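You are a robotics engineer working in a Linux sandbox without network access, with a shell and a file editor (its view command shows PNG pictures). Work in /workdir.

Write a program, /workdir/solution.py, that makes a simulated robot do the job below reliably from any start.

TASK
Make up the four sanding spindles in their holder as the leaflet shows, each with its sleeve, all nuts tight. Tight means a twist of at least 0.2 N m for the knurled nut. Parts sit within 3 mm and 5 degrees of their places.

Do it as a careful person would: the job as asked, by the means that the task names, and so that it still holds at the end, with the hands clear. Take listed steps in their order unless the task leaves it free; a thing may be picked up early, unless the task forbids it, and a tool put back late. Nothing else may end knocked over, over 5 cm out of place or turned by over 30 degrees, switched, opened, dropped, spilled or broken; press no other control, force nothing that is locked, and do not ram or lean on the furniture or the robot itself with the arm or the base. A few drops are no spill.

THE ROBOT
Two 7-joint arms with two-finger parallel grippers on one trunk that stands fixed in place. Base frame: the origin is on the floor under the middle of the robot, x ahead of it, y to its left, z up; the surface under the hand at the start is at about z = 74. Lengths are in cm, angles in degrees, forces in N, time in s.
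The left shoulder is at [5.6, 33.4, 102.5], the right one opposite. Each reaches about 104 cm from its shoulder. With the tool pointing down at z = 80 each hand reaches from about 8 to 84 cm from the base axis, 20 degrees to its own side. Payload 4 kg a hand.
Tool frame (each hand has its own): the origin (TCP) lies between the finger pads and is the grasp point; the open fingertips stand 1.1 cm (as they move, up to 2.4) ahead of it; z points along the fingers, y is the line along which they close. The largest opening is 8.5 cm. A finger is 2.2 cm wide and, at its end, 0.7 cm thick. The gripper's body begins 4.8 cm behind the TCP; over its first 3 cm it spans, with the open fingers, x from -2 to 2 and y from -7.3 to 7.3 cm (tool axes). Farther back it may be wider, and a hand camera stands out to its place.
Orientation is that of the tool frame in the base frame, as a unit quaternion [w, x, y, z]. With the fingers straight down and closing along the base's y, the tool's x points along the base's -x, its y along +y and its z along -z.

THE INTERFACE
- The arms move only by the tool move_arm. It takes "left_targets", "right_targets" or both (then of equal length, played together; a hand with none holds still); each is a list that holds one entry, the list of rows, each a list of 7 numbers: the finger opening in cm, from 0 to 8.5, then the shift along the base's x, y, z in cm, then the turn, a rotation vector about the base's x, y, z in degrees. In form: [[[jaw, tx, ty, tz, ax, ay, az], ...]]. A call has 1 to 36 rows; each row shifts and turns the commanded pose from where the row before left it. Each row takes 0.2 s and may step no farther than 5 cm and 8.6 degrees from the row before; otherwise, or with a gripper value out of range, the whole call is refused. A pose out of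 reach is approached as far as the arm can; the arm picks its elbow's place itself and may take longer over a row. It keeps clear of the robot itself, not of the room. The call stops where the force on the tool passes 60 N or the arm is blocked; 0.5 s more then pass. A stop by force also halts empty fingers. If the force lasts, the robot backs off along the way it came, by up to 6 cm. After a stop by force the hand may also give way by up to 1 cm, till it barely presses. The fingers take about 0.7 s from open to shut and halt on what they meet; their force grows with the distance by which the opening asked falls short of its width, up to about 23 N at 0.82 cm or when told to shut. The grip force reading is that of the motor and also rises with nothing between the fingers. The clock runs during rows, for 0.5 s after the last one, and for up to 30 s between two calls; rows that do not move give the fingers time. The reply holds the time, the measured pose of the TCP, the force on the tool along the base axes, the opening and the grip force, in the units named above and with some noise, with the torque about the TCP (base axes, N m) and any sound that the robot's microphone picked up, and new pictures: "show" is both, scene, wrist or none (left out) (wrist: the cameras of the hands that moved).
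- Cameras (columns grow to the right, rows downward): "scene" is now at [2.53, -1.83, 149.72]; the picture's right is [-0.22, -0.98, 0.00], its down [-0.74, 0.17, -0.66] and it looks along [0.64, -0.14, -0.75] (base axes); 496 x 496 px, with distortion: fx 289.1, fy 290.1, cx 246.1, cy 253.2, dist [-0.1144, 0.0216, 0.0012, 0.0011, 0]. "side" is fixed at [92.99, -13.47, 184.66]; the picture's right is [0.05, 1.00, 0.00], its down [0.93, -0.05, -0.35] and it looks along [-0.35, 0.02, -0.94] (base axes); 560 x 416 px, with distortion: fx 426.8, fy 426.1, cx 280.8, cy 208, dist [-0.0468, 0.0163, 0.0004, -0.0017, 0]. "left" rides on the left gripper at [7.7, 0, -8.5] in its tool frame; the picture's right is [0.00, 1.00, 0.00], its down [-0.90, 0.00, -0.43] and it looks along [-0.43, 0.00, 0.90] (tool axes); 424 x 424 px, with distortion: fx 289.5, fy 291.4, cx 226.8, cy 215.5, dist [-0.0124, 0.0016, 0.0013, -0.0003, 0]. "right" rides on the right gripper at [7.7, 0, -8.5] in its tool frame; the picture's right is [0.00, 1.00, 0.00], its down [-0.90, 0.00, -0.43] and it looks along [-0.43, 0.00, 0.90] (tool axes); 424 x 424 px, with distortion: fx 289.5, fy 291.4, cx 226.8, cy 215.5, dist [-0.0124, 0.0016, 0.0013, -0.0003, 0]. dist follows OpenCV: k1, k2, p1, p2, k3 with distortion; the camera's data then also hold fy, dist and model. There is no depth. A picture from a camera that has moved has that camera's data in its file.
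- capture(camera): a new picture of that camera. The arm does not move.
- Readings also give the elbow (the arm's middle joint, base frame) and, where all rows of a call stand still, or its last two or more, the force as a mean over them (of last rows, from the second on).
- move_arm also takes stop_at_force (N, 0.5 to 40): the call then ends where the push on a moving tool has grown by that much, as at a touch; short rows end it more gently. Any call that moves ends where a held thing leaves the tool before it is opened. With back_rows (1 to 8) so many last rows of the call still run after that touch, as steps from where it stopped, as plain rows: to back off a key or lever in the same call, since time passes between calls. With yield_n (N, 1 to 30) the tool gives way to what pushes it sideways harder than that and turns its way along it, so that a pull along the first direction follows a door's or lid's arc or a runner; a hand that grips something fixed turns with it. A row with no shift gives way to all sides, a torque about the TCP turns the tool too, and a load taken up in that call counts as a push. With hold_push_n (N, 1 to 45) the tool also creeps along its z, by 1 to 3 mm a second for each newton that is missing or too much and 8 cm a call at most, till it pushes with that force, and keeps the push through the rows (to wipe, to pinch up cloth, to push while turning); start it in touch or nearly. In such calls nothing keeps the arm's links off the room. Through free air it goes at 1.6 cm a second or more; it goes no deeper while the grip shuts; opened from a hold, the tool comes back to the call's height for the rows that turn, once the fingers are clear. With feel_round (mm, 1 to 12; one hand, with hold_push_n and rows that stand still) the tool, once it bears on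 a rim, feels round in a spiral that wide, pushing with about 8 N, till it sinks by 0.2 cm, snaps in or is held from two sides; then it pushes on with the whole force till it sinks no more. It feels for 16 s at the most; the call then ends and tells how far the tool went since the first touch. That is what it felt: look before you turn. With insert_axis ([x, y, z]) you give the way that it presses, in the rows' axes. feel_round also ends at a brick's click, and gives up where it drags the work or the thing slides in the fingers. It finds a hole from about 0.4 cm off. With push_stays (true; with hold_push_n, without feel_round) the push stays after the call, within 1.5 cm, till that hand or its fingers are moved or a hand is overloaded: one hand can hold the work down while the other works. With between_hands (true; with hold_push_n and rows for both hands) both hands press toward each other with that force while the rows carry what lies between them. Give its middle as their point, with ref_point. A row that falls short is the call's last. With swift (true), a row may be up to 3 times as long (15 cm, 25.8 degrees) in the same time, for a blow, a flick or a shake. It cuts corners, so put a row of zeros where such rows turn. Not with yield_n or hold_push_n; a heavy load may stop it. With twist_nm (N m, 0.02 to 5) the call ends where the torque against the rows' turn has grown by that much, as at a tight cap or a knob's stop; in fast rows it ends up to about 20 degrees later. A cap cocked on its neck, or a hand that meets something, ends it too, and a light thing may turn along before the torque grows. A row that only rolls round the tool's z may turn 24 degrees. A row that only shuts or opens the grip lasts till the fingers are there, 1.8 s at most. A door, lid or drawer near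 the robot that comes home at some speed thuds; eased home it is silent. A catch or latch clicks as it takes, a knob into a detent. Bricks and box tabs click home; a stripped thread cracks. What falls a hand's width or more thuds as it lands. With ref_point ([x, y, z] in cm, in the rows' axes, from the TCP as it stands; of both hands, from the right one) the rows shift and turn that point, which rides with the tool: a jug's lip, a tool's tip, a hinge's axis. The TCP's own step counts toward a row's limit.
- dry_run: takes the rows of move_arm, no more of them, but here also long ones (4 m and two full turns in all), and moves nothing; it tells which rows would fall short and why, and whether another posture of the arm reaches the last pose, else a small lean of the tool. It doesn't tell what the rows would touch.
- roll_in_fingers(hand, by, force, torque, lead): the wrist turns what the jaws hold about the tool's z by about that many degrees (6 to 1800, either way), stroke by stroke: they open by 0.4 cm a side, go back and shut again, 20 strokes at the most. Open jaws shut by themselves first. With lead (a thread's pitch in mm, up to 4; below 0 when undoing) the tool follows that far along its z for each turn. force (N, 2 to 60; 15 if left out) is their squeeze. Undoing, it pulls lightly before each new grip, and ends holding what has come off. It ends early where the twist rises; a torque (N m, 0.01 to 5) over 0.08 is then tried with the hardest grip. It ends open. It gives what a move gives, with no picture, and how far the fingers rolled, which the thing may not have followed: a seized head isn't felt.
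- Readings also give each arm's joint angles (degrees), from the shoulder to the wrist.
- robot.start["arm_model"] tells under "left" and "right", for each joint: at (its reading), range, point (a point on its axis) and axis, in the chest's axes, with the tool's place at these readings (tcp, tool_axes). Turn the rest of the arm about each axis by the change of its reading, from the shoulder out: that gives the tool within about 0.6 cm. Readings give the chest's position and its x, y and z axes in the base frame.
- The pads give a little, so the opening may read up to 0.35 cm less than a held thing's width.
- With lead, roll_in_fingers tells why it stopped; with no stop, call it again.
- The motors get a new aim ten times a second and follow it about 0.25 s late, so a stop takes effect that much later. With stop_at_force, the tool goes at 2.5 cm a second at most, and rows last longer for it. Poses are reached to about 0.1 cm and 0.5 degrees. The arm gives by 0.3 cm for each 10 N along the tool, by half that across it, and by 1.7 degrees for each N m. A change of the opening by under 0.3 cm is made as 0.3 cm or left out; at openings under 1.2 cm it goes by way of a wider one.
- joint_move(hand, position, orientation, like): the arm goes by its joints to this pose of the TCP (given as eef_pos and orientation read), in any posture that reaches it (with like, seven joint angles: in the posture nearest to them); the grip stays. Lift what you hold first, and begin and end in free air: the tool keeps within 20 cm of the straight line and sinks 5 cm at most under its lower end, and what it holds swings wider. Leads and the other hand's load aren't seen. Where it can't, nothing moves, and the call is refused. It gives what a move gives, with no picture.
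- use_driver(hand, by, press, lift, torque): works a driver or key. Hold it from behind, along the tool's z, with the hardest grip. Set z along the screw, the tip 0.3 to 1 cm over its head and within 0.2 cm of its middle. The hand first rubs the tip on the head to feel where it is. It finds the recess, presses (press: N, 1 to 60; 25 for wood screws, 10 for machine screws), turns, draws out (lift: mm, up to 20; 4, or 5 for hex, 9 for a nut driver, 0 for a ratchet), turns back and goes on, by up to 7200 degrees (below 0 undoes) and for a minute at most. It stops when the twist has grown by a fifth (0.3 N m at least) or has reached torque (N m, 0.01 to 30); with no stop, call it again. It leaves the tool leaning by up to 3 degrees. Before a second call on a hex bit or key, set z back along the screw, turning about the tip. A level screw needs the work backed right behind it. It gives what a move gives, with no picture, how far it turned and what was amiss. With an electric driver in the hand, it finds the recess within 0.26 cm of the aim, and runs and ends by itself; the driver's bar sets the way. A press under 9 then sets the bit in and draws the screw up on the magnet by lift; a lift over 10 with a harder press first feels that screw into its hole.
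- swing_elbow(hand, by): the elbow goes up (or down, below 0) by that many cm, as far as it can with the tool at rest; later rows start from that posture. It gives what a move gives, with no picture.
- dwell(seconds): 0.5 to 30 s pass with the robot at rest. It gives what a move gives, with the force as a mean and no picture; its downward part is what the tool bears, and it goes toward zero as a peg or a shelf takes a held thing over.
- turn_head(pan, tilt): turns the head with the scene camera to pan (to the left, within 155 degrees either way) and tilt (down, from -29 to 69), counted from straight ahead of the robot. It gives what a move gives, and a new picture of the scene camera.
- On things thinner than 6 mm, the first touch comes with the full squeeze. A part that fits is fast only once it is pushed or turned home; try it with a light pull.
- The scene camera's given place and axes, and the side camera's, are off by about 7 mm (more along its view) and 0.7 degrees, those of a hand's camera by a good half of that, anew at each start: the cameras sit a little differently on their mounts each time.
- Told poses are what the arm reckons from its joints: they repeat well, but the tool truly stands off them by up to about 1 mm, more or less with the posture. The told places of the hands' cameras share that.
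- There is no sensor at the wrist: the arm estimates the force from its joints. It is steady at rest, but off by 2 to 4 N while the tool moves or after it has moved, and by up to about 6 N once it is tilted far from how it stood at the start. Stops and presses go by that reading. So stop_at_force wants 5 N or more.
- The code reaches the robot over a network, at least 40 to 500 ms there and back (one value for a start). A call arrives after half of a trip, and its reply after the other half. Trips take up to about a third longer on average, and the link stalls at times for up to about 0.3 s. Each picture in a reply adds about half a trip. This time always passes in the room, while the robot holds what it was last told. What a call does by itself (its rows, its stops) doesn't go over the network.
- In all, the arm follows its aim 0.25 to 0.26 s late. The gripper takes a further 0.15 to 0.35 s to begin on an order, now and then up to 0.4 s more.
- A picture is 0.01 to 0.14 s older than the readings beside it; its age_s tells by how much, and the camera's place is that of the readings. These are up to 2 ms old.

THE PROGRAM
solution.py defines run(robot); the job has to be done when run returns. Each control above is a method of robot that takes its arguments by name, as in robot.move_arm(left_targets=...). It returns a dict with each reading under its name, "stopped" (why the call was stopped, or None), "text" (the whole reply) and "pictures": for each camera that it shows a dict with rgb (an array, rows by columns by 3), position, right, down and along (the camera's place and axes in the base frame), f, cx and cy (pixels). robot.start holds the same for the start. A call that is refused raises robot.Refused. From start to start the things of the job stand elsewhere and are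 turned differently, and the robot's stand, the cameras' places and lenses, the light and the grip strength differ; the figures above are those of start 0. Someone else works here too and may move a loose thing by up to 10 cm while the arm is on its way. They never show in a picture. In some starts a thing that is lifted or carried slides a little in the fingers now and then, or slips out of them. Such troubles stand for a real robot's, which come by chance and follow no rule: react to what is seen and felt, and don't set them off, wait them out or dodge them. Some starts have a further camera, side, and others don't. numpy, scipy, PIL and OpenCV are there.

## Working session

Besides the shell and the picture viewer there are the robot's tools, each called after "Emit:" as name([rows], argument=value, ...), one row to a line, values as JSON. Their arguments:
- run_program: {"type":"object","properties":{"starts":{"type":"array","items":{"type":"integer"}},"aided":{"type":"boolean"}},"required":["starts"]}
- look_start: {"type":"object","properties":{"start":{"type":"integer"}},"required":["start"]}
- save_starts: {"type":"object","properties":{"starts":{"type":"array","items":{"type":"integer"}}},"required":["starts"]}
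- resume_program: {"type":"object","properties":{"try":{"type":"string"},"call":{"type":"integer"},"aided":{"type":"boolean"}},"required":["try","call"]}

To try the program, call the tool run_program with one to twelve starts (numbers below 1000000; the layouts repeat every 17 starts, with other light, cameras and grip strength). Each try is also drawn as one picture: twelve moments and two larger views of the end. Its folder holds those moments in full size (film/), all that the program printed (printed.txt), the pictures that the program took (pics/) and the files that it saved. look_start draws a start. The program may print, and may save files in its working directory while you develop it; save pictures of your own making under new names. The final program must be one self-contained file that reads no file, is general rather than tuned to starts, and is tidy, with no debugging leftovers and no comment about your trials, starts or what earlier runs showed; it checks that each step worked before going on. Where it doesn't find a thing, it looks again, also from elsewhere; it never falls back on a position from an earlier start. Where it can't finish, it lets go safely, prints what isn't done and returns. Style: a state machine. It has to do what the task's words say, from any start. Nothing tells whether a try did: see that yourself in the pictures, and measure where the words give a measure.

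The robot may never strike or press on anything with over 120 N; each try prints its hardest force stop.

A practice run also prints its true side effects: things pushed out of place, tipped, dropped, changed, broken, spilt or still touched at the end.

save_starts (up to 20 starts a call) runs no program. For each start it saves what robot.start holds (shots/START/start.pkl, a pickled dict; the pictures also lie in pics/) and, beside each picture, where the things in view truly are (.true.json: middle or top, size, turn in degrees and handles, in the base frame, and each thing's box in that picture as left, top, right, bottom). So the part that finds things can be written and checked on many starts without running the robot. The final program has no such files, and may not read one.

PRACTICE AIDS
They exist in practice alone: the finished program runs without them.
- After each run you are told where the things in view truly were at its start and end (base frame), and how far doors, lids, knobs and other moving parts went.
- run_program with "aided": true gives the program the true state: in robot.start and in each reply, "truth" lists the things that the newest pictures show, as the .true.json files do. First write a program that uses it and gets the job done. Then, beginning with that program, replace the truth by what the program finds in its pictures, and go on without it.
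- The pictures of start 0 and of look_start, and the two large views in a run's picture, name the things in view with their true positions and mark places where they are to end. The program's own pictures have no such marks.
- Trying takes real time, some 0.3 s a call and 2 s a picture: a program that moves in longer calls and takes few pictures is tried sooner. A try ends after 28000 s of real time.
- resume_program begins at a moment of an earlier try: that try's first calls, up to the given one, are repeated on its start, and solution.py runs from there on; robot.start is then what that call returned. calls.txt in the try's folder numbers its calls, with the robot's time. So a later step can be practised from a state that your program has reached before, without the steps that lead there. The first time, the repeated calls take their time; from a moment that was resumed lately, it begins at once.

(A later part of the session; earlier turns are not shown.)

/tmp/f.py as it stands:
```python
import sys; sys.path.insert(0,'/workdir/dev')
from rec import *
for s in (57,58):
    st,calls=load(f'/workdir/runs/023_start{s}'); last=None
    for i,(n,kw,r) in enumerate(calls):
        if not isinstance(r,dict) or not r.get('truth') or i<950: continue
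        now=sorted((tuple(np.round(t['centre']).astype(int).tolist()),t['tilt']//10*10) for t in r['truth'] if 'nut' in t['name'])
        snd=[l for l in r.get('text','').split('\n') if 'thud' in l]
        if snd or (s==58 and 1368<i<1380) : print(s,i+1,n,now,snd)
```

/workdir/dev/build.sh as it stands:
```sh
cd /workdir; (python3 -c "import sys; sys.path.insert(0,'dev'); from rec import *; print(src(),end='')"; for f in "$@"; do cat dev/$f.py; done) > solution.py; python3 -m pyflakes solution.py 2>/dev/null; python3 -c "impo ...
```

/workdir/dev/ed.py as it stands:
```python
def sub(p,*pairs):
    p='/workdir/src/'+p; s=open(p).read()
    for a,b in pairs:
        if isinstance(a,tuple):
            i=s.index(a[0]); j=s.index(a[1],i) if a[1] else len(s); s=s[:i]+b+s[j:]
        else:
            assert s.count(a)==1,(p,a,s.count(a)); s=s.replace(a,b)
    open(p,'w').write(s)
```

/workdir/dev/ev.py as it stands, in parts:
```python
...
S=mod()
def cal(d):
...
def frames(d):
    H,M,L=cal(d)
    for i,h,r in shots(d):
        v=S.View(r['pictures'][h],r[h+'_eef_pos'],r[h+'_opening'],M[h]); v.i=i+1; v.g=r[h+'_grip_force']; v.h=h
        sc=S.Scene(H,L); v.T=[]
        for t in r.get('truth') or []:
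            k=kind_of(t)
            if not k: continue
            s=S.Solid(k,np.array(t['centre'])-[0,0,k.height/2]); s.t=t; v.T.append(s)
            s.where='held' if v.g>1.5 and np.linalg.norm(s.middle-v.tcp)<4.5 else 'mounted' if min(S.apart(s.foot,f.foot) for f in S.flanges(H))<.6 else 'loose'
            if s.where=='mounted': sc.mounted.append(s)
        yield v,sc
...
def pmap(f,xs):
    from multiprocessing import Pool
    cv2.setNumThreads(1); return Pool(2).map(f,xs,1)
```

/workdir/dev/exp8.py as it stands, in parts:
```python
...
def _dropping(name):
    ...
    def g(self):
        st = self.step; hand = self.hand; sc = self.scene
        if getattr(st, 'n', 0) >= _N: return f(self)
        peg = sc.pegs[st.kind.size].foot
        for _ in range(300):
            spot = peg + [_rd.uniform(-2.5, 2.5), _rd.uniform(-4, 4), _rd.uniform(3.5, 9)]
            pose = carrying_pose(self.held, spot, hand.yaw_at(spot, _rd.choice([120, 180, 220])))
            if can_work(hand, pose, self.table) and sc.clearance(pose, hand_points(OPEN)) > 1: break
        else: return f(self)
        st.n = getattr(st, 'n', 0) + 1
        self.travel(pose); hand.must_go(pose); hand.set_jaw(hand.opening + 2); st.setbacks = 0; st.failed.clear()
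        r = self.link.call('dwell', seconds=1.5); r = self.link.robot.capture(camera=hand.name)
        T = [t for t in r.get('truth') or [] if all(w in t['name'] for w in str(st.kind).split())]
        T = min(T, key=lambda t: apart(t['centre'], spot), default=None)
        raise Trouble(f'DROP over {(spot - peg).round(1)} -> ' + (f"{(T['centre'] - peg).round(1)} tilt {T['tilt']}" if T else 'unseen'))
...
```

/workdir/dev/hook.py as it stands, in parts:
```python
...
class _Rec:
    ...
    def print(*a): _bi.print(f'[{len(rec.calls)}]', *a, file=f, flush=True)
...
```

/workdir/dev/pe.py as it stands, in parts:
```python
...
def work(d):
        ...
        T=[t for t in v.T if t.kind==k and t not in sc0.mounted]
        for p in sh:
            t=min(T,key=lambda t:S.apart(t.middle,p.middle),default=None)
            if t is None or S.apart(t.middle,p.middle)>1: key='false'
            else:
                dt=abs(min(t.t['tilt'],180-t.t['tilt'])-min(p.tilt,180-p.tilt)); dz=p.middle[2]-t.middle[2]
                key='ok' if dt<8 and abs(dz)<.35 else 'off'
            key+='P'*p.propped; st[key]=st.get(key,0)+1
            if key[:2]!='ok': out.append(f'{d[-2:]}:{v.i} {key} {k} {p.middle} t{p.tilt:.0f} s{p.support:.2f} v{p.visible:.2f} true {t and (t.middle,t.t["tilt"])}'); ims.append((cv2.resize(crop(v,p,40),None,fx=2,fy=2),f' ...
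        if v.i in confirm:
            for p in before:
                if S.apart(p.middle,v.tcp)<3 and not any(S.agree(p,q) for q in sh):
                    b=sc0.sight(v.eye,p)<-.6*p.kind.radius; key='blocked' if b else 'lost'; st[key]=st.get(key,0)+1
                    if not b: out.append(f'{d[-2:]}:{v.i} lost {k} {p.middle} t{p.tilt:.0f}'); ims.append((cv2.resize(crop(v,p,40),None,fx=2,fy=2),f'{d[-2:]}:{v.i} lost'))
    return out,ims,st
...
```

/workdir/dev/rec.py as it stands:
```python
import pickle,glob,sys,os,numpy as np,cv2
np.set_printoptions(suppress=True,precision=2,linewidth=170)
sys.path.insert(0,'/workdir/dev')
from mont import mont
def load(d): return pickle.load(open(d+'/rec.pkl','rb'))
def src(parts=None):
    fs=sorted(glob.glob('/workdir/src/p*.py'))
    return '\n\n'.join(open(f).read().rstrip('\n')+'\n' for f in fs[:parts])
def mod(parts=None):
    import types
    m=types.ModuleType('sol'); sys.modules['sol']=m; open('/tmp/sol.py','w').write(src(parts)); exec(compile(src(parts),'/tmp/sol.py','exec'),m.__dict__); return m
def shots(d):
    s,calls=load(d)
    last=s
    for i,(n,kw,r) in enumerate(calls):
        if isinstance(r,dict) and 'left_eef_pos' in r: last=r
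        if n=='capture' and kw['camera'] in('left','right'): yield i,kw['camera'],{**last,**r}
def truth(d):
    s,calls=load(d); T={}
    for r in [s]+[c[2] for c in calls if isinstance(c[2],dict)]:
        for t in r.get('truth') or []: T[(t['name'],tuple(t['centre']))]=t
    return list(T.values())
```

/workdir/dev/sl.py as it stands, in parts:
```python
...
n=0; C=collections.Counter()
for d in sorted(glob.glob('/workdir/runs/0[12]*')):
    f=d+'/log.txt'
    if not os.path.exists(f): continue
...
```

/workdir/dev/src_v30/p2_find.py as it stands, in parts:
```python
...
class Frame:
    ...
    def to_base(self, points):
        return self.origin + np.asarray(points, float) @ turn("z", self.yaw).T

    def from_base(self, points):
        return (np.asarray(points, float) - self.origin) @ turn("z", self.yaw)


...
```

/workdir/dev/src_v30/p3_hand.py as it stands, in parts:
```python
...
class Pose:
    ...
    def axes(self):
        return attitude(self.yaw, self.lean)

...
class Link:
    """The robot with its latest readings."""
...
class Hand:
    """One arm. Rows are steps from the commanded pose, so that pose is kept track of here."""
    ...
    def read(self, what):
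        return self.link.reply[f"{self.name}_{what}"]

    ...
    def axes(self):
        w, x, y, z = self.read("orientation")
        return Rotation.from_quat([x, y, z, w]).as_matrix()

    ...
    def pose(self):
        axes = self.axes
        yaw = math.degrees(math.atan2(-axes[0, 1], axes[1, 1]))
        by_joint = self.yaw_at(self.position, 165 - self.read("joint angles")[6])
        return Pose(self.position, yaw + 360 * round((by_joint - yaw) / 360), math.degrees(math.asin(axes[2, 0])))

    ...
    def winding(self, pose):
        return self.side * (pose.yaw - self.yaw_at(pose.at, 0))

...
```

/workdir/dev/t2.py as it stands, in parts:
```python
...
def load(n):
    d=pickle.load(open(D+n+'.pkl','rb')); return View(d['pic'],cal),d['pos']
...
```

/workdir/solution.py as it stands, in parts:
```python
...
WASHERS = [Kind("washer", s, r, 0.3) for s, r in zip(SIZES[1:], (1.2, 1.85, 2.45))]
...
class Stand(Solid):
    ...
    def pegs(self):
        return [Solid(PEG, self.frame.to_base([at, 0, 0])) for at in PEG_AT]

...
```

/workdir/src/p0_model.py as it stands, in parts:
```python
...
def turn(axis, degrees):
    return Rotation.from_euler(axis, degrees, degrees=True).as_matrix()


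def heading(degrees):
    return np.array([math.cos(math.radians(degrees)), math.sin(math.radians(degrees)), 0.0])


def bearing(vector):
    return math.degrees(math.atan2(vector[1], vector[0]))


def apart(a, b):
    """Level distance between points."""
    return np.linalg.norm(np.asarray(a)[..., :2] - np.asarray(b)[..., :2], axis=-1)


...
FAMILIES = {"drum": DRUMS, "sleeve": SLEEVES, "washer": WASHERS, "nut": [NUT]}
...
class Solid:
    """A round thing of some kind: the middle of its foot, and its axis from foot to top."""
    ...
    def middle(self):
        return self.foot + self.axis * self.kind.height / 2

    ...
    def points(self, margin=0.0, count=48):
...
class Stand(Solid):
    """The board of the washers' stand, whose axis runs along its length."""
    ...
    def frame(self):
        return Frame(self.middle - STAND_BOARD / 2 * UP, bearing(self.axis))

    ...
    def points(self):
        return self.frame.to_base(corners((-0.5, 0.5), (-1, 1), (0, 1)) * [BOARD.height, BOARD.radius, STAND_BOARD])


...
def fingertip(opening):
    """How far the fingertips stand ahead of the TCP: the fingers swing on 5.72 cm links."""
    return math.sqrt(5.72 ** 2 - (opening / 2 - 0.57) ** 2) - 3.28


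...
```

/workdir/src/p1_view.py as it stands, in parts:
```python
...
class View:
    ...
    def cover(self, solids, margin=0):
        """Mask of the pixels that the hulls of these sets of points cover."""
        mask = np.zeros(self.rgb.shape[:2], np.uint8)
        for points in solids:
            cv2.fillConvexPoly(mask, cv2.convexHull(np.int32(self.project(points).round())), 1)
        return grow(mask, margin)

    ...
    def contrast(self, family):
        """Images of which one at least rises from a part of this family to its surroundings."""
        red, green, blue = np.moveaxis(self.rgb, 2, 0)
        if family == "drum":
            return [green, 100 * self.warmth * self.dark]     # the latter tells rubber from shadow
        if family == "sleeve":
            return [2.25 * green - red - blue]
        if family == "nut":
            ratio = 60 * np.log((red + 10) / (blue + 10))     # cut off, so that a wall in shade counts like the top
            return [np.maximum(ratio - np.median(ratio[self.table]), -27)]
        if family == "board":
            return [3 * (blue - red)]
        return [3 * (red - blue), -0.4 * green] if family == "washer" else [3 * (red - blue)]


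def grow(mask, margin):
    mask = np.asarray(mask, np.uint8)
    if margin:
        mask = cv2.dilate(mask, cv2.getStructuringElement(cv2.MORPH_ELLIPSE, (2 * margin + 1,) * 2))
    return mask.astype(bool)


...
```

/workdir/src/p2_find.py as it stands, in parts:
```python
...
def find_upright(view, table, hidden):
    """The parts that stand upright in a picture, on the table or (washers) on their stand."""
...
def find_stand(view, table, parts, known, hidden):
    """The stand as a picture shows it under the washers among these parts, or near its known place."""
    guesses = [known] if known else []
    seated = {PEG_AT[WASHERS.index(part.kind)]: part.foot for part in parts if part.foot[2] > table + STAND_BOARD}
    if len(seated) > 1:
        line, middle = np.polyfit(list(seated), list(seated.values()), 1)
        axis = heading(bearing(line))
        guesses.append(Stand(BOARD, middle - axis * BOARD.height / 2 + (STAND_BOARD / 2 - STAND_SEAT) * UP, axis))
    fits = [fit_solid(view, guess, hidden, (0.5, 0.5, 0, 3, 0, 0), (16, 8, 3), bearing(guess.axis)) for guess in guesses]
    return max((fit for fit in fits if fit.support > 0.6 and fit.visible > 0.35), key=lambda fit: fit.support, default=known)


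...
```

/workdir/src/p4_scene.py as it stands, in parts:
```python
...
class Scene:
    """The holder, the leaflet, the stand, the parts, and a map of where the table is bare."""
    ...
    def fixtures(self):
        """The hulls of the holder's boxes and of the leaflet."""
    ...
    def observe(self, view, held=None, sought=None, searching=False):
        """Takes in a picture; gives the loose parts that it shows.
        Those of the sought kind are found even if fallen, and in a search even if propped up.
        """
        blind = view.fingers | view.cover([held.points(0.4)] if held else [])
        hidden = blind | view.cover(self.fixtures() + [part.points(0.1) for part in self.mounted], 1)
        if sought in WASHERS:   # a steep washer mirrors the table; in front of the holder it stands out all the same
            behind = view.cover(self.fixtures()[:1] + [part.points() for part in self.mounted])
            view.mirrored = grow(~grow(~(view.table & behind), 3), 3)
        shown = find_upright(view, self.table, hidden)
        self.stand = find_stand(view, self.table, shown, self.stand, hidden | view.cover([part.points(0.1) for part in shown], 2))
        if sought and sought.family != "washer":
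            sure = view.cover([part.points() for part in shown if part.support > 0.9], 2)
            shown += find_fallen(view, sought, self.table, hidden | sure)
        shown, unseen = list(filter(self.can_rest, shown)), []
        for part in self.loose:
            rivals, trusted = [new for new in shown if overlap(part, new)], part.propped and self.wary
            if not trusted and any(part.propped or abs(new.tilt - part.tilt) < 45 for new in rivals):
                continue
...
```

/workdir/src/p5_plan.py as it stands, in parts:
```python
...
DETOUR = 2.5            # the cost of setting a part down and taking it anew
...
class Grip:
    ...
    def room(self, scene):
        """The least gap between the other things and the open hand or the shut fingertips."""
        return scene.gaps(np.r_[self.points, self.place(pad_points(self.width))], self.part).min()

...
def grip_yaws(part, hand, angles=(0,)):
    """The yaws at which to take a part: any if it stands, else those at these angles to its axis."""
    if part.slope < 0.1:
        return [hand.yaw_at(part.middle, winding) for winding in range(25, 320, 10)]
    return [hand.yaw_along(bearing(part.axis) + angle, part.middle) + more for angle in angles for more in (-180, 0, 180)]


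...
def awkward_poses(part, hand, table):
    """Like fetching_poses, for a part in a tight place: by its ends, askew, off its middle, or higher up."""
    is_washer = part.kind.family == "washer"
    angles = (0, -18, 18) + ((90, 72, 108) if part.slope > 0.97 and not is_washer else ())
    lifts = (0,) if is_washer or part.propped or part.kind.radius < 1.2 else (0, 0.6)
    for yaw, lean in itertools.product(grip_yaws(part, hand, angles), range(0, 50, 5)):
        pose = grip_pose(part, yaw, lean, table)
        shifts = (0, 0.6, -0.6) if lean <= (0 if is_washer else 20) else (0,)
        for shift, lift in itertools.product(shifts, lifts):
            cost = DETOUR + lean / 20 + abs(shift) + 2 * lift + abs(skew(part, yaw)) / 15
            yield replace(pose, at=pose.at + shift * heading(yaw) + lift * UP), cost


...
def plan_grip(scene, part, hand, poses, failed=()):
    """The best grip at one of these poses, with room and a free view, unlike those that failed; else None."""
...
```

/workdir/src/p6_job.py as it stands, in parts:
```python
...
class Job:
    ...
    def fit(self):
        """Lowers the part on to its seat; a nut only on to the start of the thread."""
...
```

```bash
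cd /workdir/dev; cat > pe2.py <<'E'
# washer searches of a run replayed through the current finder, with the stand tracked, against the truth
from ev import *
def work(d):
    log=open(d+'/log.txt').read().splitlines(); kind=None; K={}; starts=set(); confirm=set()
    for k,l in enumerate(log):
        if not l.startswith('['): continue
        n=int(l[1:l.index(']')])
        if '=====' in l and 'None' not in l: kind=next(q for f in S.FAMILIES.values() for q in f if l.split('===== ')[1].startswith(str(q)+' on'))
        if 'sees' in l:
            K[n]=kind; nxt=next(x for x in log[k:] if 'sees' not in x)
            if ' search ' not in nxt: confirm.add(n)
        if ' recover ' in l or ' grasp ' in l: starts.add(n)
    sc0=None; out=[]; ims=[]; last=0; st={}; E=[]
    for v,sc in frames(d):
        sc0=sc0 or sc
        if v.i>45 and v.i not in K: continue
        if any(last<=s<v.i for s in starts): sc0.sights=[]; sc0.loose=[p for p in sc0.loose if p.kind!=K.get(v.i)]
        sc0.wary=len(sys.argv)>2; sc0.mounted=[m for m in sc.mounted if m.foot[2]>77.1 and m.t['tilt']<10]; last=v.i; k=K.get(v.i)
        if k and k.family!='washer': k=None
        before=[p for p in sc0.loose if p.kind==k]; s0=sc0.stand
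        sh=[p for p in sc0.observe(v,sought=k,searching=bool(k) and v.i not in confirm) if p.kind==k]
        ts=[t for t in v.raw if 'stand' in t['name']]
        if ts and sc0.stand:
            e=(sc0.stand.middle-ts[0]['centre'])[:2]; a=(S.bearing(sc0.stand.axis)-ts[0]['yaw']+180)%360-180
            E.append((*e,a,sc0.stand is not s0))
            if np.hypot(*e)>.5 or abs(a)>2: out.append(f'{d[-2:]}:{v.i} STAND off {e} {a:.1f} new {sc0.stand is not s0} s{sc0.stand.support:.2f} v{sc0.stand.visible:.2f} eye {v.eye}')
        if not k: continue
        T=[t for t in v.T if t.kind==k and t.middle[2]<80]
        for p in sh:
            t=min(T,key=lambda t:S.apart(t.middle,p.middle),default=None)
            if t is None or S.apart(t.middle,p.middle)>1: key='false'
            else:
                dt=abs(min(t.t['tilt'],180-t.t['tilt'])-min(p.tilt,180-p.tilt)); dz=p.middle[2]-t.middle[2]
                key='ok' if dt<8 and abs(dz)<.35 else 'off'
            key+='P'*p.propped; st[key]=st.get(key,0)+1
            if key[:2]!='ok': out.append(f'{d[-2:]}:{v.i} {key} {k} {p.middle} t{p.tilt:.0f} s{p.support:.2f} v{p.visible:.2f} true {t and (t.middle,t.t["tilt"])}')
        if not sh and T and S.apart(T[0].middle,v.tcp)<6: st['none']=st.get('none',0)+1
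    E=np.array(E)
    return out,st,f'{d[-12:]} stand n {len(E)} fitted {E[:,3].mean():.2f} median err {np.median(np.abs(E[:,:3]),0)} p95 {np.percentile(np.abs(E[:,:3]),95,axis=0)}'
R=pmap(work,sorted(glob.glob('/workdir/runs/'+sys.argv[1])))
for out,st,s in R:
    print(s,st); print('\n'.join(out[:int(os.environ.get('N',12))]))
E
sed -i "s/sc=S.Scene(H,L); v.T=\[\]/sc=S.Scene(H,L); v.T=[]; v.raw=r.get('truth') or []/" ev.py; time python3 pe2.py '030*' | cut -c1-170
```

```text
/030_start12 stand n 404 fitted 0.67 median err [0.03 0.06 0.17] p95 [0.11 0.28 0.74] {'ok': 150, 'none': 50, 'okP': 67, 'offP': 1, 'off': 12}
12:38 STAND off [0.07 1.2 ] -0.3 new True s0.95 v0.53 eye [ 59.62 -36.59 100.91]
12:42 STAND off [0.07 1.2 ] -0.3 new False s0.95 v0.53 eye [ 67.17 -21.58 100.74]
12:45 STAND off [0.07 1.2 ] -0.3 new False s0.95 v0.53 eye [ 55.97 -22.82 100.84]
12:174 STAND off [ 0.01 -0.91] -0.1 new True s0.86 v0.53 eye [66.8   4.78 87.96]
12:203 STAND off [ 0.03 -0.69] 0.4 new True s0.79 v0.49 eye [59.52  3.74 87.93]
12:225 STAND off [ 0.13 -0.79] 0.4 new False s0.79 v0.49 eye [ 54.57 -20.56  99.77]
12:227 STAND off [ 0.13 -0.79] 0.4 new False s0.79 v0.49 eye [ 54.67 -20.57  88.08]
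12:238 STAND off [ 0.13 -0.79] 0.4 new False s0.79 v0.49 eye [ 50.06 -30.03 106.13]
12:240 STAND off [ 0.13 -0.79] 0.4 new False s0.79 v0.49 eye [ 53.41 -23.1  106.16]
12:242 STAND off [ 0.13 -0.79] 0.4 new False s0.79 v0.49 eye [ 47.96 -17.61 106.13]
12:244 STAND off [ 0.13 -0.79] 0.4 new False s0.79 v0.49 eye [ 54.53 -20.66  99.76]
12:246 STAND off [ 0.13 -0.79] 0.4 new False s0.79 v0.49 eye [ 54.52 -20.67  87.96]
/030_start13 stand n 50 fitted 0.56 median err [0.08 0.14 0.45] p95 [0.36 0.72 1.54] {'ok': 21, 'none': 9, 'okP': 11, 'false': 16}
13:21 STAND off [-0.65  0.32] 0.3 new True s0.64 v0.45 eye [ 60.44  -5.77 100.14]
13:24 STAND off [-0.65  0.32] 0.3 new False s0.64 v0.45 eye [ 55.29   1.46 100.16]
13:29 STAND off [-0.26  0.72] 0.0 new True s0.66 v0.81 eye [ 52.87 -13.46 100.13]
13:32 STAND off [-0.26  0.72] 0.0 new False s0.66 v0.81 eye [ 44.92  -6.66 100.11]
13:38 STAND off [-0.26  0.72] 0.0 new False s0.66 v0.81 eye [ 59.82 -16.56  99.82]
13:40 STAND off [-0.36  1.07] 0.4 new True s0.67 v0.65 eye [ 52.57 -21.69  99.86]
13:43 STAND off [-0.36  1.07] 0.4 new False s0.67 v0.65 eye [55.13 -6.75 99.94]
13:217 false small washer [ 39.02 -10.03  74.18] t0 s1.00 v1.00 true None
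13:219 false small washer [ 38.95 -10.12  74.18] t0 s1.00 v1.00 true None
13:313 false small washer [39.21 -9.85 74.18] t0 s1.00 v1.00 true None
13:315 false small washer [39.15 -9.97 74.18] t0 s0.96 v1.00 true None
13:337 false small washer [39.11 -9.83 74.18] t0 s1.00 v1.00 true None
s/030_start2 stand n 146 fitted 0.58 median err [0.18 0.1  0.26] p95 [  8.95  15.91 130.15] {'ok': 16, 'none': 27, 'okP': 54, 'offP': 3, 'off': 1}
t2:27 STAND off [0.31 0.86] -0.7 new True s0.97 v0.75 eye [ 52.83 -17.48 100.38]
t2:31 STAND off [0.31 0.86] -0.7 new False s0.97 v0.75 eye [ 45.68 -10.76 100.47]
t2:37 STAND off [0.31 0.86] -0.7 new False s0.97 v0.75 eye [ 59.7  -21.32 100.25]
t2:40 STAND off [0.13 1.16] 0.1 new True s1.00 v0.51 eye [ 52.33 -25.69 100.27]
t2:44 STAND off [0.13 1.16] 0.1 new False s1.00 v0.51 eye [ 56.05 -11.45 100.27]
t2:185 STAND off [0.18 0.18] -2.8 new True s0.63 v0.61 eye [ 74.41   5.99 116.72]
t2:373 offP medium washer [55.44 14.18 75.02] t8 s0.95 v1.00 true (array([55.2, 14.1, 74.7]), 18)
t2:392 off medium washer [55.48 14.16 74.13] t0 s0.69 v1.00 true (array([55.2, 14.1, 74.7]), 18)
t2:427 offP medium washer [55.85 13.77 74.72] t4 s0.94 v1.00 true (array([55.7, 13.7, 74.7]), 17)
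t2:634 STAND off [-0.04 -1.05] -0.0 new True s0.91 v0.80 eye [ 60.72  30.2  105.5 ]
t2:634 offP large washer [55.42 30.87 75.26] t23 s0.99 v1.00 true (array([55.2, 30.7, 74.9]), 19)
t2:638 STAND off [-0.01 -1.19] -0.2 new True s0.96 v0.70 eye [ 56.81  25.07 105.46]
s/030_start4 stand n 276 fitted 0.58 median err [0.08 0.08 0.28] p95 [0.19 0.29 0.77] {'ok': 32, 'none': 46, 'okP': 89, 'offP': 7, 'false': 11, 'falseP': 1}
t4:221 offP small washer [64.58 15.12 74.74] t39 s0.91 v1.00 true (array([64.5, 15.1, 74.7]), 149)
t4:229 false small washer [26.59 -4.47 74.15] t0 s0.68 v1.00 true (array([64.5, 15.1, 74.7]), 149)
t4:348 offP small washer [64.34 14.75 75.19] t38 s0.94 v1.00 true (array([64.2, 14.8, 74.7]), 150)
t4:365 false small washer [ 80.71 -87.56  74.15] t0 s0.66 v0.78 true (array([64.2, 14.8, 74.7]), 150)
t4:382 false small washer [ 77.5  -87.57  74.15] t0 s0.68 v0.66 true (array([64.2, 14.8, 74.7]), 150)
t4:444 offP small washer [64.23 14.72 74.73] t15 s0.86 v1.00 true (array([64.2, 14.8, 74.7]), 150)
t4:446 offP small washer [64.28 14.7  74.86] t10 s0.94 v1.00 true (array([64.2, 14.8, 74.7]), 150)
t4:452 false small washer [26.63 -4.47 74.15] t0 s0.66 v1.00 true (array([64.2, 14.8, 74.7]), 150)
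t4:475 false small washer [ 60.08 -87.67  74.15] t0 s0.65 v0.69 true (array([64.2, 14.8, 74.7]), 150)
t4:500 offP small washer [64.23 14.72 74.78] t16 s0.94 v1.00 true (array([64.2, 14.8, 74.7]), 150)
t4:506 offP small washer [64.13 14.72 75.15] t29 s0.95 v1.00 true (array([64.2, 14.8, 74.7]), 150)
t4:713 STAND off [ 0.61 -0.24] 2.4 new False s0.81 v0.60 eye [ 68.59 -52.31  99.3 ]
s/030_start7 stand n 104 fitted 0.78 median err [0.04 0.05 0.26] p95 [0.19 0.49 0.66] {'ok': 13, 'none': 29, 'okP': 46, 'offP': 3, 'off': 1}
t7:37 STAND off [0.01 1.02] 0.4 new True s0.91 v0.57 eye [ 61.98 -31.7  100.7 ]
t7:41 STAND off [0.01 1.02] 0.4 new False s0.91 v0.57 eye [ 66.75 -18.26 100.67]
t7:44 STAND off [0.01 1.02] 0.4 new False s0.91 v0.57 eye [ 57.17 -20.16 100.62]
t7:296 offP medium washer [66.64  0.45 75.54] t6 s1.00 v1.00 true (array([66.6,  0.5, 75.1]), 0)
t7:301 offP medium washer [66.64  0.56 75.53] t4 s1.00 v1.00 true (array([66.6,  0.5, 75.1]), 0)
t7:522 offP large washer [70.59 17.75 74.62] t5 s0.97 v1.00 true (array([70.6, 17.8, 74.7]), 13)
t7:525 off large washer [70.76 17.77 74.07] t0 s0.86 v1.00 true (array([70.6, 17.8, 74.7]), 13)
s/030_start9 stand n 162 fitted 0.57 median err [0.07 0.12 0.34] p95 [0.46 0.24 1.45] {'ok': 76, 'none': 35, 'okP': 25, 'offP': 3, 'off': 2}
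t9:39 STAND off [-0.02  1.29] -0.2 new True s0.67 v0.56 eye [ 55.28 -36.6  100.49]
t9:43 STAND off [-0.02  1.29] -0.2 new False s0.67 v0.56 eye [ 62.1  -22.26 100.48]
t9:237 offP small washer [52.12  3.53 74.96] t42 s1.00 v1.00 true (array([52.1,  3.5, 74.8]), 33)
t9:243 offP small washer [52.07  3.56 74.96] t41 s1.00 v1.00 true (array([52.1,  3.5, 74.8]), 33)
t9:327 off small washer [52.    3.71 74.2 ] t0 s0.74 v1.00 true (array([52.1,  3.7, 74.7]), 27)
t9:555 off medium washer [52.07  4.23 74.2 ] t0 s0.76 v1.00 true (array([52.2,  4. , 74.7]), 17)
t9:662 offP medium washer [57.57  6.54 76.47] t37 s1.00 v1.00 true (array([57.5,  6.6, 76.1]), 33)
t9:714 STAND off [ 0.46 -0.24] 1.5 new False s1.00 v0.49 eye [ 50.68 -32.08  99.43]
t9:716 STAND off [ 0.46 -0.24] 1.5 new False s1.00 v0.49 eye [ 51.59 -32.14  87.5 ]
t9:738 STAND off [ 0.46 -0.24] 1.5 new False s1.00 v0.49 eye [ 50.81 -32.1   99.47]
t9:740 STAND off [ 0.46 -0.24] 1.5 new False s1.00 v0.49 eye [ 50.82 -32.07  87.5 ]
t9:763 STAND off [ 0.46 -0.24] 1.5 new False s1.00 v0.49 eye [ 50.75 -32.11  99.42]
real	8m12.369s
user	14m47.144s
sys	0m1.404s
```

```bash
cd /workdir/dev; cat > /tmp/e.py <<'E'
import sys; sys.path.insert(0,'/workdir/dev')
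from ed import sub
sub('p1_view.py',('            return [3 * (blue - red)]\n','            return [-100 * self.warmth]\n'))
sub('p2_find.py',('''    guesses = [known] if known else []
''','''    hidden = hidden | grow(view.pale, 2) | view.cover([part.points(0.1) for part in parts], 2)
    guesses = [known] if known else []
'''))
sub('p4_scene.py',('self.stand, hidden | view.cover([part.points(0.1) for part in shown], 2))','self.stand, hidden)'))
E
python3 /tmp/e.py; cat > se.py <<'E'
# stand tracking only
from ev import *
def work(d):
    s=None; E=[]; out=[]
    for v,sc in frames(d):
        if v.i>int(sys.argv[2]): break
        ts=[t for t in v.raw if 'stand' in t['name']]
        if not ts and v.i>12: continue
        hid=v.fingers|v.cover(sc.fixtures()+[p.points(.1) for p in sc.mounted],1)
        s0=s; s=S.find_stand(v,sc.table,S.find_upright(v,sc.table,hid) if v.i<45 else [],s,hid)
        if s is not s0 and ts:
            e=s.frame.from_base(ts[0]['centre'])[:2]; a=(S.bearing(s.axis)-ts[0]['yaw']+180)%360-180; ob=S.apart(v.eye,s.middle)/(v.eye[2]-74)
            E.append((*e,a,ob,s.support,s.visible))
            if np.hypot(*e)>.5 and ob<1: out.append(f'{d[-2:]}:{v.i} {e} {a:.1f} s{s.support:.2f} v{s.visible:.2f} ob{ob:.2f}')
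    return E,out,s is None
R=pmap(work,sorted(glob.glob('/workdir/runs/'+sys.argv[1])))
E=np.array(sum((r[0] for r in R),[])); print('never found',sum(r[2] for r in R))
for lo,hi in((0,.5),(.5,.8),(.8,1.1),(1.1,1.5),(1.5,9)):
    X=E[(E[:,3]>=lo)&(E[:,3]<hi)]
    if len(X): print(lo,hi,len(X),'mean',X[:,:3].mean(0),'p50',np.median(np.abs(X[:,:3]),0),'p95',np.percentile(np.abs(X[:,:3]),95,axis=0),'sup',np.median(X[:,4]).round(2))
print('\n'.join(sum((r[1] for r in R),[])[:25]))
E
time python3 se.py '030*' 650
```

```text
never found 0
0 0.5 307 mean [-0.   -0.09 -0.04] p50 [0.05 0.1  0.22] p95 [0.19 0.25 0.7 ] sup 0.74
0.5 0.8 89 mean [ 0.02 -0.04 -0.05] p50 [0.06 0.07 0.23] p95 [0.21 0.19 0.83] sup 0.89
0.8 1.1 20 mean [ 0.05 -0.01  0.17] p50 [0.06 0.07 0.18] p95 [0.15 0.17 0.6 ] sup 0.91
1.1 1.5 8 mean [ 0.14 -0.04  0.02] p50 [0.15 0.14 0.47] p95 [0.19 0.28 0.8 ] sup 0.96
1.5 9 4 mean [0.23 0.02 0.19] p50 [0.22 0.12 0.52] p95 [0.33 0.18 0.63] sup 0.97

real	0m14.148s
user	0m25.122s
sys	0m1.885s
```

```bash
cd /workdir/dev; for c in '[-100 * self.warmth]' '[-100 * np.maximum(self.warmth, 0.2)]' '[-100 * np.clip(self.warmth, 0.15, 0.5)]' '[60 * np.log((blue + 10) / (red + 10))]' '[-100 * np.minimum(self.warmth, 0.4)]' '[-30.0 * self.wood]'; do python3 - "$c" <<'E'
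import re,sys
p='/workdir/src/p1_view.py'; s=open(p).read(); s=re.sub(r'(if family == "board":\n            return ).*',lambda m:m[1]+sys.argv[1],s); open(p,'w').write(s)
E
echo "$c"; python3 se.py '030*' 650 | sed -n 2,4p; python3 se.py '028*' 420 | sed -n 1,4p; done
```

```text
[-100 * self.warmth]
0 0.5 307 mean [-0.   -0.09 -0.04] p50 [0.05 0.1  0.22] p95 [0.19 0.25 0.7 ] sup 0.74
0.5 0.8 89 mean [ 0.02 -0.04 -0.05] p50 [0.06 0.07 0.23] p95 [0.21 0.19 0.83] sup 0.89
0.8 1.1 20 mean [ 0.05 -0.01  0.17] p50 [0.06 0.07 0.18] p95 [0.15 0.17 0.6 ] sup 0.91
never found 0
0 0.5 88 mean [-0.04 -0.07 -0.06] p50 [0.07 0.08 0.23] p95 [0.23 0.18 0.64] sup 0.82
0.5 0.8 38 mean [-0.01 -0.01 -0.04] p50 [0.04 0.06 0.23] p95 [0.17 0.12 0.48] sup 0.93
0.8 1.1 8 mean [ 0.08 -0.05  0.14] p50 [0.1  0.06 0.37] p95 [0.15 0.23 1.23] sup 0.81
[-100 * np.maximum(self.warmth, 0.2)]
never found 12
[-100 * np.clip(self.warmth, 0.15, 0.5)]
0 0.5 406 mean [ 0.07 -0.13  0.  ] p50 [0.11 0.12 0.29] p95 [0.24 0.29 0.66] sup 0.79
0.5 0.8 82 mean [ 0.07 -0.09 -0.08] p50 [0.09 0.11 0.4 ] p95 [0.26 0.22 0.87] sup 0.77
0.8 1.1 15 mean [ 0.09 -0.04  0.22] p50 [0.1  0.07 0.4 ] p95 [0.19 0.25 0.68] sup 0.75
never found 0
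0 0.5 86 mean [ 0.01 -0.09 -0.07] p50 [0.1 0.1 0.2] p95 [0.34 0.19 0.66] sup 0.83
0.5 0.8 38 mean [ 0.02 -0.03 -0.08] p50 [0.06 0.07 0.23] p95 [0.18 0.13 0.63] sup 0.74
0.8 1.1 8 mean [ 0.12 -0.09 -0.08] p50 [0.13 0.1  0.31] p95 [0.19 0.2  0.8 ] sup 0.86
[60 * np.log((blue + 10) / (red + 10))]
0 0.5 202 mean [ 0.01 -0.09  0.  ] p50 [0.06 0.1  0.27] p95 [0.18 0.24 0.73] sup 0.74
0.5 0.8 61 mean [ 0.02 -0.03 -0.05] p50 [0.07 0.1  0.27] p95 [0.17 0.19 0.76] sup 0.79
0.8 1.1 15 mean [ 0.07 -0.    0.17] p50 [0.07 0.08 0.21] p95 [0.16 0.17 0.73] sup 0.81
never found 1
0 0.5 70 mean [-0.03 -0.07 -0.05] p50 [0.08 0.08 0.23] p95 [0.23 0.18 0.62] sup 0.71
0.5 0.8 30 mean [-0.01  0.   -0.07] p50 [0.04 0.05 0.22] p95 [0.14 0.16 0.6 ] sup 0.83
0.8 1.1 6 mean [ 0.06 -0.04  0.11] p50 [0.09 0.08 0.49] p95 [0.12 0.18 0.96] sup 0.79
[-100 * np.minimum(self.warmth, 0.4)]
0 0.5 307 mean [-0.   -0.09 -0.04] p50 [0.05 0.1  0.22] p95 [0.19 0.25 0.7 ] sup 0.74
0.5 0.8 89 mean [ 0.02 -0.04 -0.05] p50 [0.06 0.07 0.23] p95 [0.21 0.19 0.81] sup 0.89
0.8 1.1 20 mean [ 0.05 -0.01  0.19] p50 [0.06 0.07 0.22] p95 [0.15 0.17 0.58] sup 0.91
never found 0
0 0.5 88 mean [-0.04 -0.07 -0.06] p50 [0.07 0.08 0.23] p95 [0.23 0.19 0.64] sup 0.82
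0.5 0.8 38 mean [-0.01 -0.01 -0.04] p50 [0.04 0.06 0.23] p95 [0.17 0.12 0.48] sup 0.94
0.8 1.1 8 mean [ 0.07 -0.05  0.14] p50 [0.1  0.07 0.37] p95 [0.15 0.23 1.26] sup 0.81
[-30.0 * self.wood]
0 0.5 188 mean [ 0.09 -0.1  -0.01] p50 [0.11 0.11 0.29] p95 [0.23 0.2  0.82] sup 0.72
0.5 0.8 29 mean [ 0.13 -0.01 -0.11] p50 [0.13 0.14 0.42] p95 [0.39 0.35 0.79] sup 0.69
0.8 1.1 2 mean [-0.01 -0.07  0.23] p50 [0.01 0.07 0.23] p95 [0.02 0.13 0.42] sup 0.72
never found 1
0 0.5 36 mean [ 0.09 -0.08 -0.06] p50 [0.12 0.12 0.31] p95 [0.24 0.25 0.68] sup 0.73
0.5 0.8 30 mean [ 0.15  0.11 -0.13] p50 [0.1  0.23 0.37] p95 [0.81 0.34 0.94] sup 0.66
0.8 1.1 9 mean [ 0.21  0.02 -0.24] p50 [0.16 0.11 0.44] p95 [0.4  0.58 0.74] sup 0.78Traceback (most recent call last):
  File "/workdir/dev/se.py", line 19, in <module>
    X=E[(E[:,3]>=lo)&(E[:,3]<hi)]
         ~^^^^^
IndexError: too many indices for array: array is 1-dimensional, but 2 were indexed
Traceback (most recent call last):
  File "/workdir/dev/se.py", line 19, in <module>
    X=E[(E[:,3]>=lo)&(E[:,3]<hi)]
         ~^^^^^
IndexError: too many indices for array: array is 1-dimensional, but 2 were indexed
```

```bash
cd /workdir/dev; python3 - <<'E'
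import re
p='/workdir/src/p1_view.py'; s=open(p).read(); s=re.sub(r'(if family == "board":\n            return ).*',lambda m:m[1]+'[-150 * self.warmth]',s); open(p,'w').write(s)
import sys; sys.path.insert(0,'/workdir/dev')
from ed import sub
sub('p2_find.py',('''    return max((fit for fit in fits if fit.support > 0.6 and fit.visible > 0.35), key=lambda fit: fit.support, default=known)
''','''    fits = [fit for fit in fits if fit.support > 0.6 and fit.visible > 0.35]
    return max(fits, key=lambda fit: fit.support, default=guesses[0] if guesses else None)
'''))
E
python3 se.py '030*' 650 | sed -n 2,4p; python3 se.py '025*' 420 | sed -n 1,8p
cat > pl.py <<'E'
from ev import *
import math,time
st,calls=load('/workdir/runs/030_start12')
class R: start=st
L=S.Link(R); hands=[S.Hand(L,'left'),S.Hand(L,'right')]
H,M,Lf=cal('/workdir/runs/030_start12'); sc=S.Scene(H,Lf); T=sc.table
ax=S.heading(-89); sc.stand=S.Stand(S.BOARD,np.array([66,8.2,T+.5])-ax*11.5,ax); F=sc.stand.frame
def best(p):
    gs=[]
    for poses,dear in((S.fetching_poses,1e9),(S.awkward_poses,7.5)):
        if not any(g and g.cost<dear for g in gs) : gs+=[S.plan_grip(sc,p,h,poses) for h in hands]
    g=min(filter(None,gs),key=lambda g:g.cost,default=None)
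    if not g: return 'NONE'
    tip=g.pose.at+g.pose.axes@[0,0,S.fingertip(g.width)]
    return f'{g.hand.name[0]} w{g.hand.winding(g.pose):.0f} l{g.pose.lean} c{g.cost:.1f} room {g.room(sc):.2f} off {g.pose.axes.T@(p.middle-tip)}'
for k in S.WASHERS:
    for side in(1,-1):
        r=k.radius; n=S.turn('z',F.yaw)@[0,side,0]
        p=S.Solid(k,F.to_base([0.7,side*(2.5+r),0])); print(k,side,'flat',best(p))
        for share in(.6,.8,1.):   # where along the diameter the edge bears it
            a=math.asin(1/(2*r*share)); low=F.to_base([0.7,side*2.5,0])+n/math.tan(a)
            axis=S.UP*math.cos(a)+n*math.sin(a); foot=low+r*(-n*math.cos(a)+S.UP*math.sin(a))
            p=S.Solid(k,foot,axis,propped=True); print(k,side,f'tilt {p.tilt:.0f} out {abs(F.from_base(p.middle)[1])-2.5:.2f} z{p.middle[2]-T:.2f}',best(p))
E
time python3 pl.py
```

```text
0 0.5 318 mean [-0.   -0.09 -0.05] p50 [0.05 0.1  0.21] p95 [0.19 0.26 0.75] sup 0.74
0.5 0.8 89 mean [ 0.02 -0.04 -0.05] p50 [0.06 0.07 0.23] p95 [0.21 0.19 0.83] sup 0.89
0.8 1.1 20 mean [ 0.05 -0.01  0.17] p50 [0.06 0.07 0.18] p95 [0.15 0.17 0.6 ] sup 0.91
never found 0
0 0.5 84 mean [-0.05 -0.05  0.05] p50 [0.07 0.07 0.28] p95 [0.22 0.22 0.64] sup 0.73
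0.5 0.8 44 mean [-0.01 -0.    0.07] p50 [0.03 0.06 0.22] p95 [0.16 0.16 0.6 ] sup 0.89
0.8 1.1 8 mean [ 0.05 -0.04  0.1 ] p50 [0.03 0.04 0.34] p95 [0.13 0.23 0.8 ] sup 0.85
1.1 1.5 10 mean [0.17 0.03 0.54] p50 [0.15 0.06 0.51] p95 [0.28 0.21 1.36] sup 0.9
1.5 9 11 mean [ 0.23 -0.07  0.1 ] p50 [0.22 0.12 0.27] p95 [0.34 0.19 0.9 ] sup 0.93
63:299 [-0.63 -0.1 ] 0.1 s0.62 v0.49 ob0.46
small washer 1 flat l w205 l10 c4.7 room 0.66 off [-0.84 -0.   -0.06]
small washer 1 tilt 44 out 0.28 z0.94 NONE
small washer 1 tilt 31 out 0.69 z0.75 l w203 l0 c8.3 room 0.19 off [-0.6 -0.  -0.4]
small washer 1 tilt 25 out 1.15 z0.64 l w203 l0 c4.9 room 0.65 off [-0.6 -0.  -0.4]
small washer -1 flat l w25 l10 c5.5 room 0.73 off [-0.84 -0.   -0.06]
small washer -1 tilt 44 out 0.28 z0.94 l w205 l15 c8.5 room 0.17 off [ 0.   0.  -0.4]
small washer -1 tilt 31 out 0.69 z0.75 l w206 l45 c7.9 room 0.36 off [-0.  -0.  -0.4]
small washer -1 tilt 25 out 1.15 z0.64 l w206 l40 c6.7 room 0.47 off [-0.  -0.  -0.4]
medium washer 1 flat l w205 l10 c3.8 room 1.11 off [-0.84  0.   -0.06]
medium washer 1 tilt 27 out 0.40 z0.97 NONE
medium washer 1 tilt 20 out 1.10 z0.77 l w203 l0 c5.7 room 0.60 off [-0.6 -0.  -0.4]
medium washer 1 tilt 16 out 1.82 z0.64 l w203 l0 c4.1 room 0.72 off [ 0.   0.  -0.4]
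medium washer -1 flat l w25 l10 c4.6 room 1.19 off [-0.84 -0.   -0.06]
medium washer -1 tilt 27 out 0.40 z0.97 l w206 l20 c8.3 room 0.26 off [-0.   0.  -0.4]
medium washer -1 tilt 20 out 1.10 z0.77 l w206 l40 c7.5 room 0.42 off [-0.  -0.  -0.4]
medium washer -1 tilt 16 out 1.82 z0.64 l w206 l0 c4.4 room 0.72 off [ 0.   0.  -0.4]
large washer 1 flat l w205 l10 c3.1 room 1.65 off [-0.84  0.   -0.06]
large washer 1 tilt 20 out 0.51 z0.97 NONE
large washer 1 tilt 15 out 1.46 z0.77 l w203 l0 c6.2 room 0.36 off [ 0.   0.  -0.4]
large washer 1 tilt 12 out 2.43 z0.65 l w203 l0 c2.9 room 1.33 off [ 0.   0.  -0.4]
large washer -1 flat r w35 l0 c3.7 room 1.32 off [ 0.   0.  -0.1]
large washer -1 tilt 20 out 0.51 z0.97 l w206 l20 c8.6 room 0.29 off [-0.   0.  -0.4]
large washer -1 tilt 15 out 1.46 z0.77 l w206 l0 c6.5 room 0.36 off [ 0.   0.  -0.4]
large washer -1 tilt 12 out 2.43 z0.65 l w206 l0 c3.5 room 1.33 off [ 0.   0.  -0.4]
real	0m6.191s
user	0m6.116s
sys	0m0.236s
```

```bash
cd /workdir/dev; cat > /tmp/e.py <<'E'
import sys; sys.path.insert(0,'/workdir/dev')
from ed import sub
sub('p5_plan.py',('grip_yaws(part, hand, angles), range(0, 50, 5)):','grip_yaws(part, hand, angles), range(-20 * part.propped, 50, 5)):'),
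 ('shifts = (0, 0.6, -0.6) if lean <= (0 if is_washer else 20) else (0,)','shifts = (0, 0.6, -0.6) if lean <= (0 if is_washer and not part.propped else 20) else (0,)'),
 ('cost = DETOUR + lean / 20 + abs(shift)','cost = DETOUR + abs(lean) / 20 + abs(shift)'))
E
python3 /tmp/e.py; python3 pl.py | grep tilt
```

```text
small washer 1 tilt 44 out 0.28 z0.94 NONE
small washer 1 tilt 31 out 0.69 z0.75 l w203 l20 c7.3 room 0.36 off [-0.56 -0.   -0.61]
small washer 1 tilt 25 out 1.15 z0.64 l w203 l0 c4.9 room 0.65 off [-0.6 -0.  -0.4]
small washer -1 tilt 44 out 0.28 z0.94 l w206 l10 c8.1 room 0.24 off [ 0.59  0.   -0.3 ]
small washer -1 tilt 31 out 0.69 z0.75 l w205 l-15 c7.7 room 0.31 off [ 0.58  0.   -0.56]
small washer -1 tilt 25 out 1.15 z0.64 l w206 l40 c6.7 room 0.47 off [-0.  -0.  -0.4]
medium washer 1 tilt 27 out 0.40 z0.97 NONE
medium washer 1 tilt 20 out 1.10 z0.77 l w203 l0 c5.7 room 0.60 off [-0.6 -0.  -0.4]
medium washer 1 tilt 16 out 1.82 z0.64 l w203 l0 c4.1 room 0.72 off [ 0.   0.  -0.4]
medium washer -1 tilt 27 out 0.40 z0.97 l w206 l15 c7.4 room 0.36 off [ 0.58  0.   -0.24]
medium washer -1 tilt 20 out 1.10 z0.77 l w206 l40 c7.5 room 0.42 off [-0.  -0.  -0.4]
medium washer -1 tilt 16 out 1.82 z0.64 l w206 l0 c4.4 room 0.72 off [ 0.   0.  -0.4]
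large washer 1 tilt 20 out 0.51 z0.97 l w203 l20 c11.5 room 0.17 off [-0.56 -0.   -0.61]
large washer 1 tilt 15 out 1.46 z0.77 l w203 l0 c6.2 room 0.36 off [ 0.   0.  -0.4]
large washer 1 tilt 12 out 2.43 z0.65 l w203 l0 c2.9 room 1.33 off [ 0.   0.  -0.4]
large washer -1 tilt 20 out 0.51 z0.97 l w206 l20 c7.7 room 0.46 off [ 0.56  0.   -0.19]
large washer -1 tilt 15 out 1.46 z0.77 l w206 l0 c6.5 room 0.36 off [ 0.   0.  -0.4]
large washer -1 tilt 12 out 2.43 z0.65 l w206 l0 c3.5 room 1.33 off [ 0.   0.  -0.4]
```

```bash
cd /workdir/dev; cat > /tmp/e.py <<'E'
import sys; sys.path.insert(0,'/workdir/dev')
from ed import sub
sub('p5_plan.py',
 ('''        shifts = (0, 0.6, -0.6) if lean <= (0 if is_washer and not part.propped else 20) else (0,)
        for shift, lift in itertools.product(shifts, lifts):
            cost = DETOUR + abs(lean) / 20 + abs(shift)''','''        may_shift = lean <= (0 if is_washer and not part.propped else 20)
        for shift, lift in itertools.product(shifts if may_shift else (0,), lifts):
            cost = DETOUR + abs(lean) / 20 + 5 * abs(shift) ** 4'''),
 ('''    for yaw, lean in itertools.product(grip_yaws(part, hand, angles)''','''    shifts = (0, 0.6, -0.6) + ((0.9, -0.9) if is_washer else ())
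    for yaw, lean in itertools.product(grip_yaws(part, hand, angles)'''))
E
python3 /tmp/e.py; time python3 pl.py | grep tilt
```

```text
small washer 1 tilt 44 out 0.28 z0.94 l w203 l20 c11.2 room 0.24 off [-0.85  0.   -0.71]
small washer 1 tilt 31 out 0.69 z0.75 l w203 l20 c7.3 room 0.36 off [-0.56 -0.   -0.61]
small washer 1 tilt 25 out 1.15 z0.64 l w203 l0 c4.9 room 0.65 off [-0.6 -0.  -0.4]
small washer -1 tilt 44 out 0.28 z0.94 l w206 l10 c8.1 room 0.24 off [ 0.59  0.   -0.3 ]
small washer -1 tilt 31 out 0.69 z0.75 l w205 l-15 c7.7 room 0.31 off [ 0.58  0.   -0.56]
small washer -1 tilt 25 out 1.15 z0.64 l w206 l40 c6.7 room 0.47 off [-0.  -0.  -0.4]
medium washer 1 tilt 27 out 0.40 z0.97 l w203 l20 c11.1 room 0.30 off [-0.85  0.   -0.71]
medium washer 1 tilt 20 out 1.10 z0.77 l w203 l0 c5.8 room 0.60 off [-0.6 -0.  -0.4]
medium washer 1 tilt 16 out 1.82 z0.64 l w203 l0 c4.1 room 0.72 off [ 0.   0.  -0.4]
medium washer -1 tilt 27 out 0.40 z0.97 l w206 l15 c7.5 room 0.36 off [ 0.58  0.   -0.24]
medium washer -1 tilt 20 out 1.10 z0.77 l w206 l40 c7.5 room 0.42 off [-0.  -0.  -0.4]
medium washer -1 tilt 16 out 1.82 z0.64 l w206 l0 c4.4 room 0.72 off [ 0.   0.  -0.4]
large washer 1 tilt 20 out 0.51 z0.97 l w203 l20 c10.5 room 0.40 off [-0.85  0.   -0.71]
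large washer 1 tilt 15 out 1.46 z0.77 l w203 l0 c6.2 room 0.36 off [ 0.   0.  -0.4]
large washer 1 tilt 12 out 2.43 z0.65 l w203 l0 c2.9 room 1.33 off [ 0.   0.  -0.4]
large washer -1 tilt 20 out 0.51 z0.97 l w206 l20 c7.8 room 0.46 off [ 0.56  0.   -0.19]
large washer -1 tilt 15 out 1.46 z0.77 l w206 l0 c6.5 room 0.36 off [ 0.   0.  -0.4]
large washer -1 tilt 12 out 2.43 z0.65 l w206 l0 c3.5 room 1.33 off [ 0.   0.  -0.4]
real	0m8.640s
user	0m8.565s
sys	0m0.259s
```

```bash
cd /workdir; python3 - <<'E'
s=open('dev/exp8.py').read()
s=s.replace("peg = sc.pegs[st.kind.size].foot","peg = sc.stand.pegs[WASHERS.index(st.kind)].foot")
s+='Job.follow_slide = lambda self, view: 0.0\n'
open('dev/exp8.py','w').write(s)
E
sh dev/build.sh trace hook exp8; echo "_SEED=3; _N=4" >> solution.py
```

```text
1944 solution.py
```

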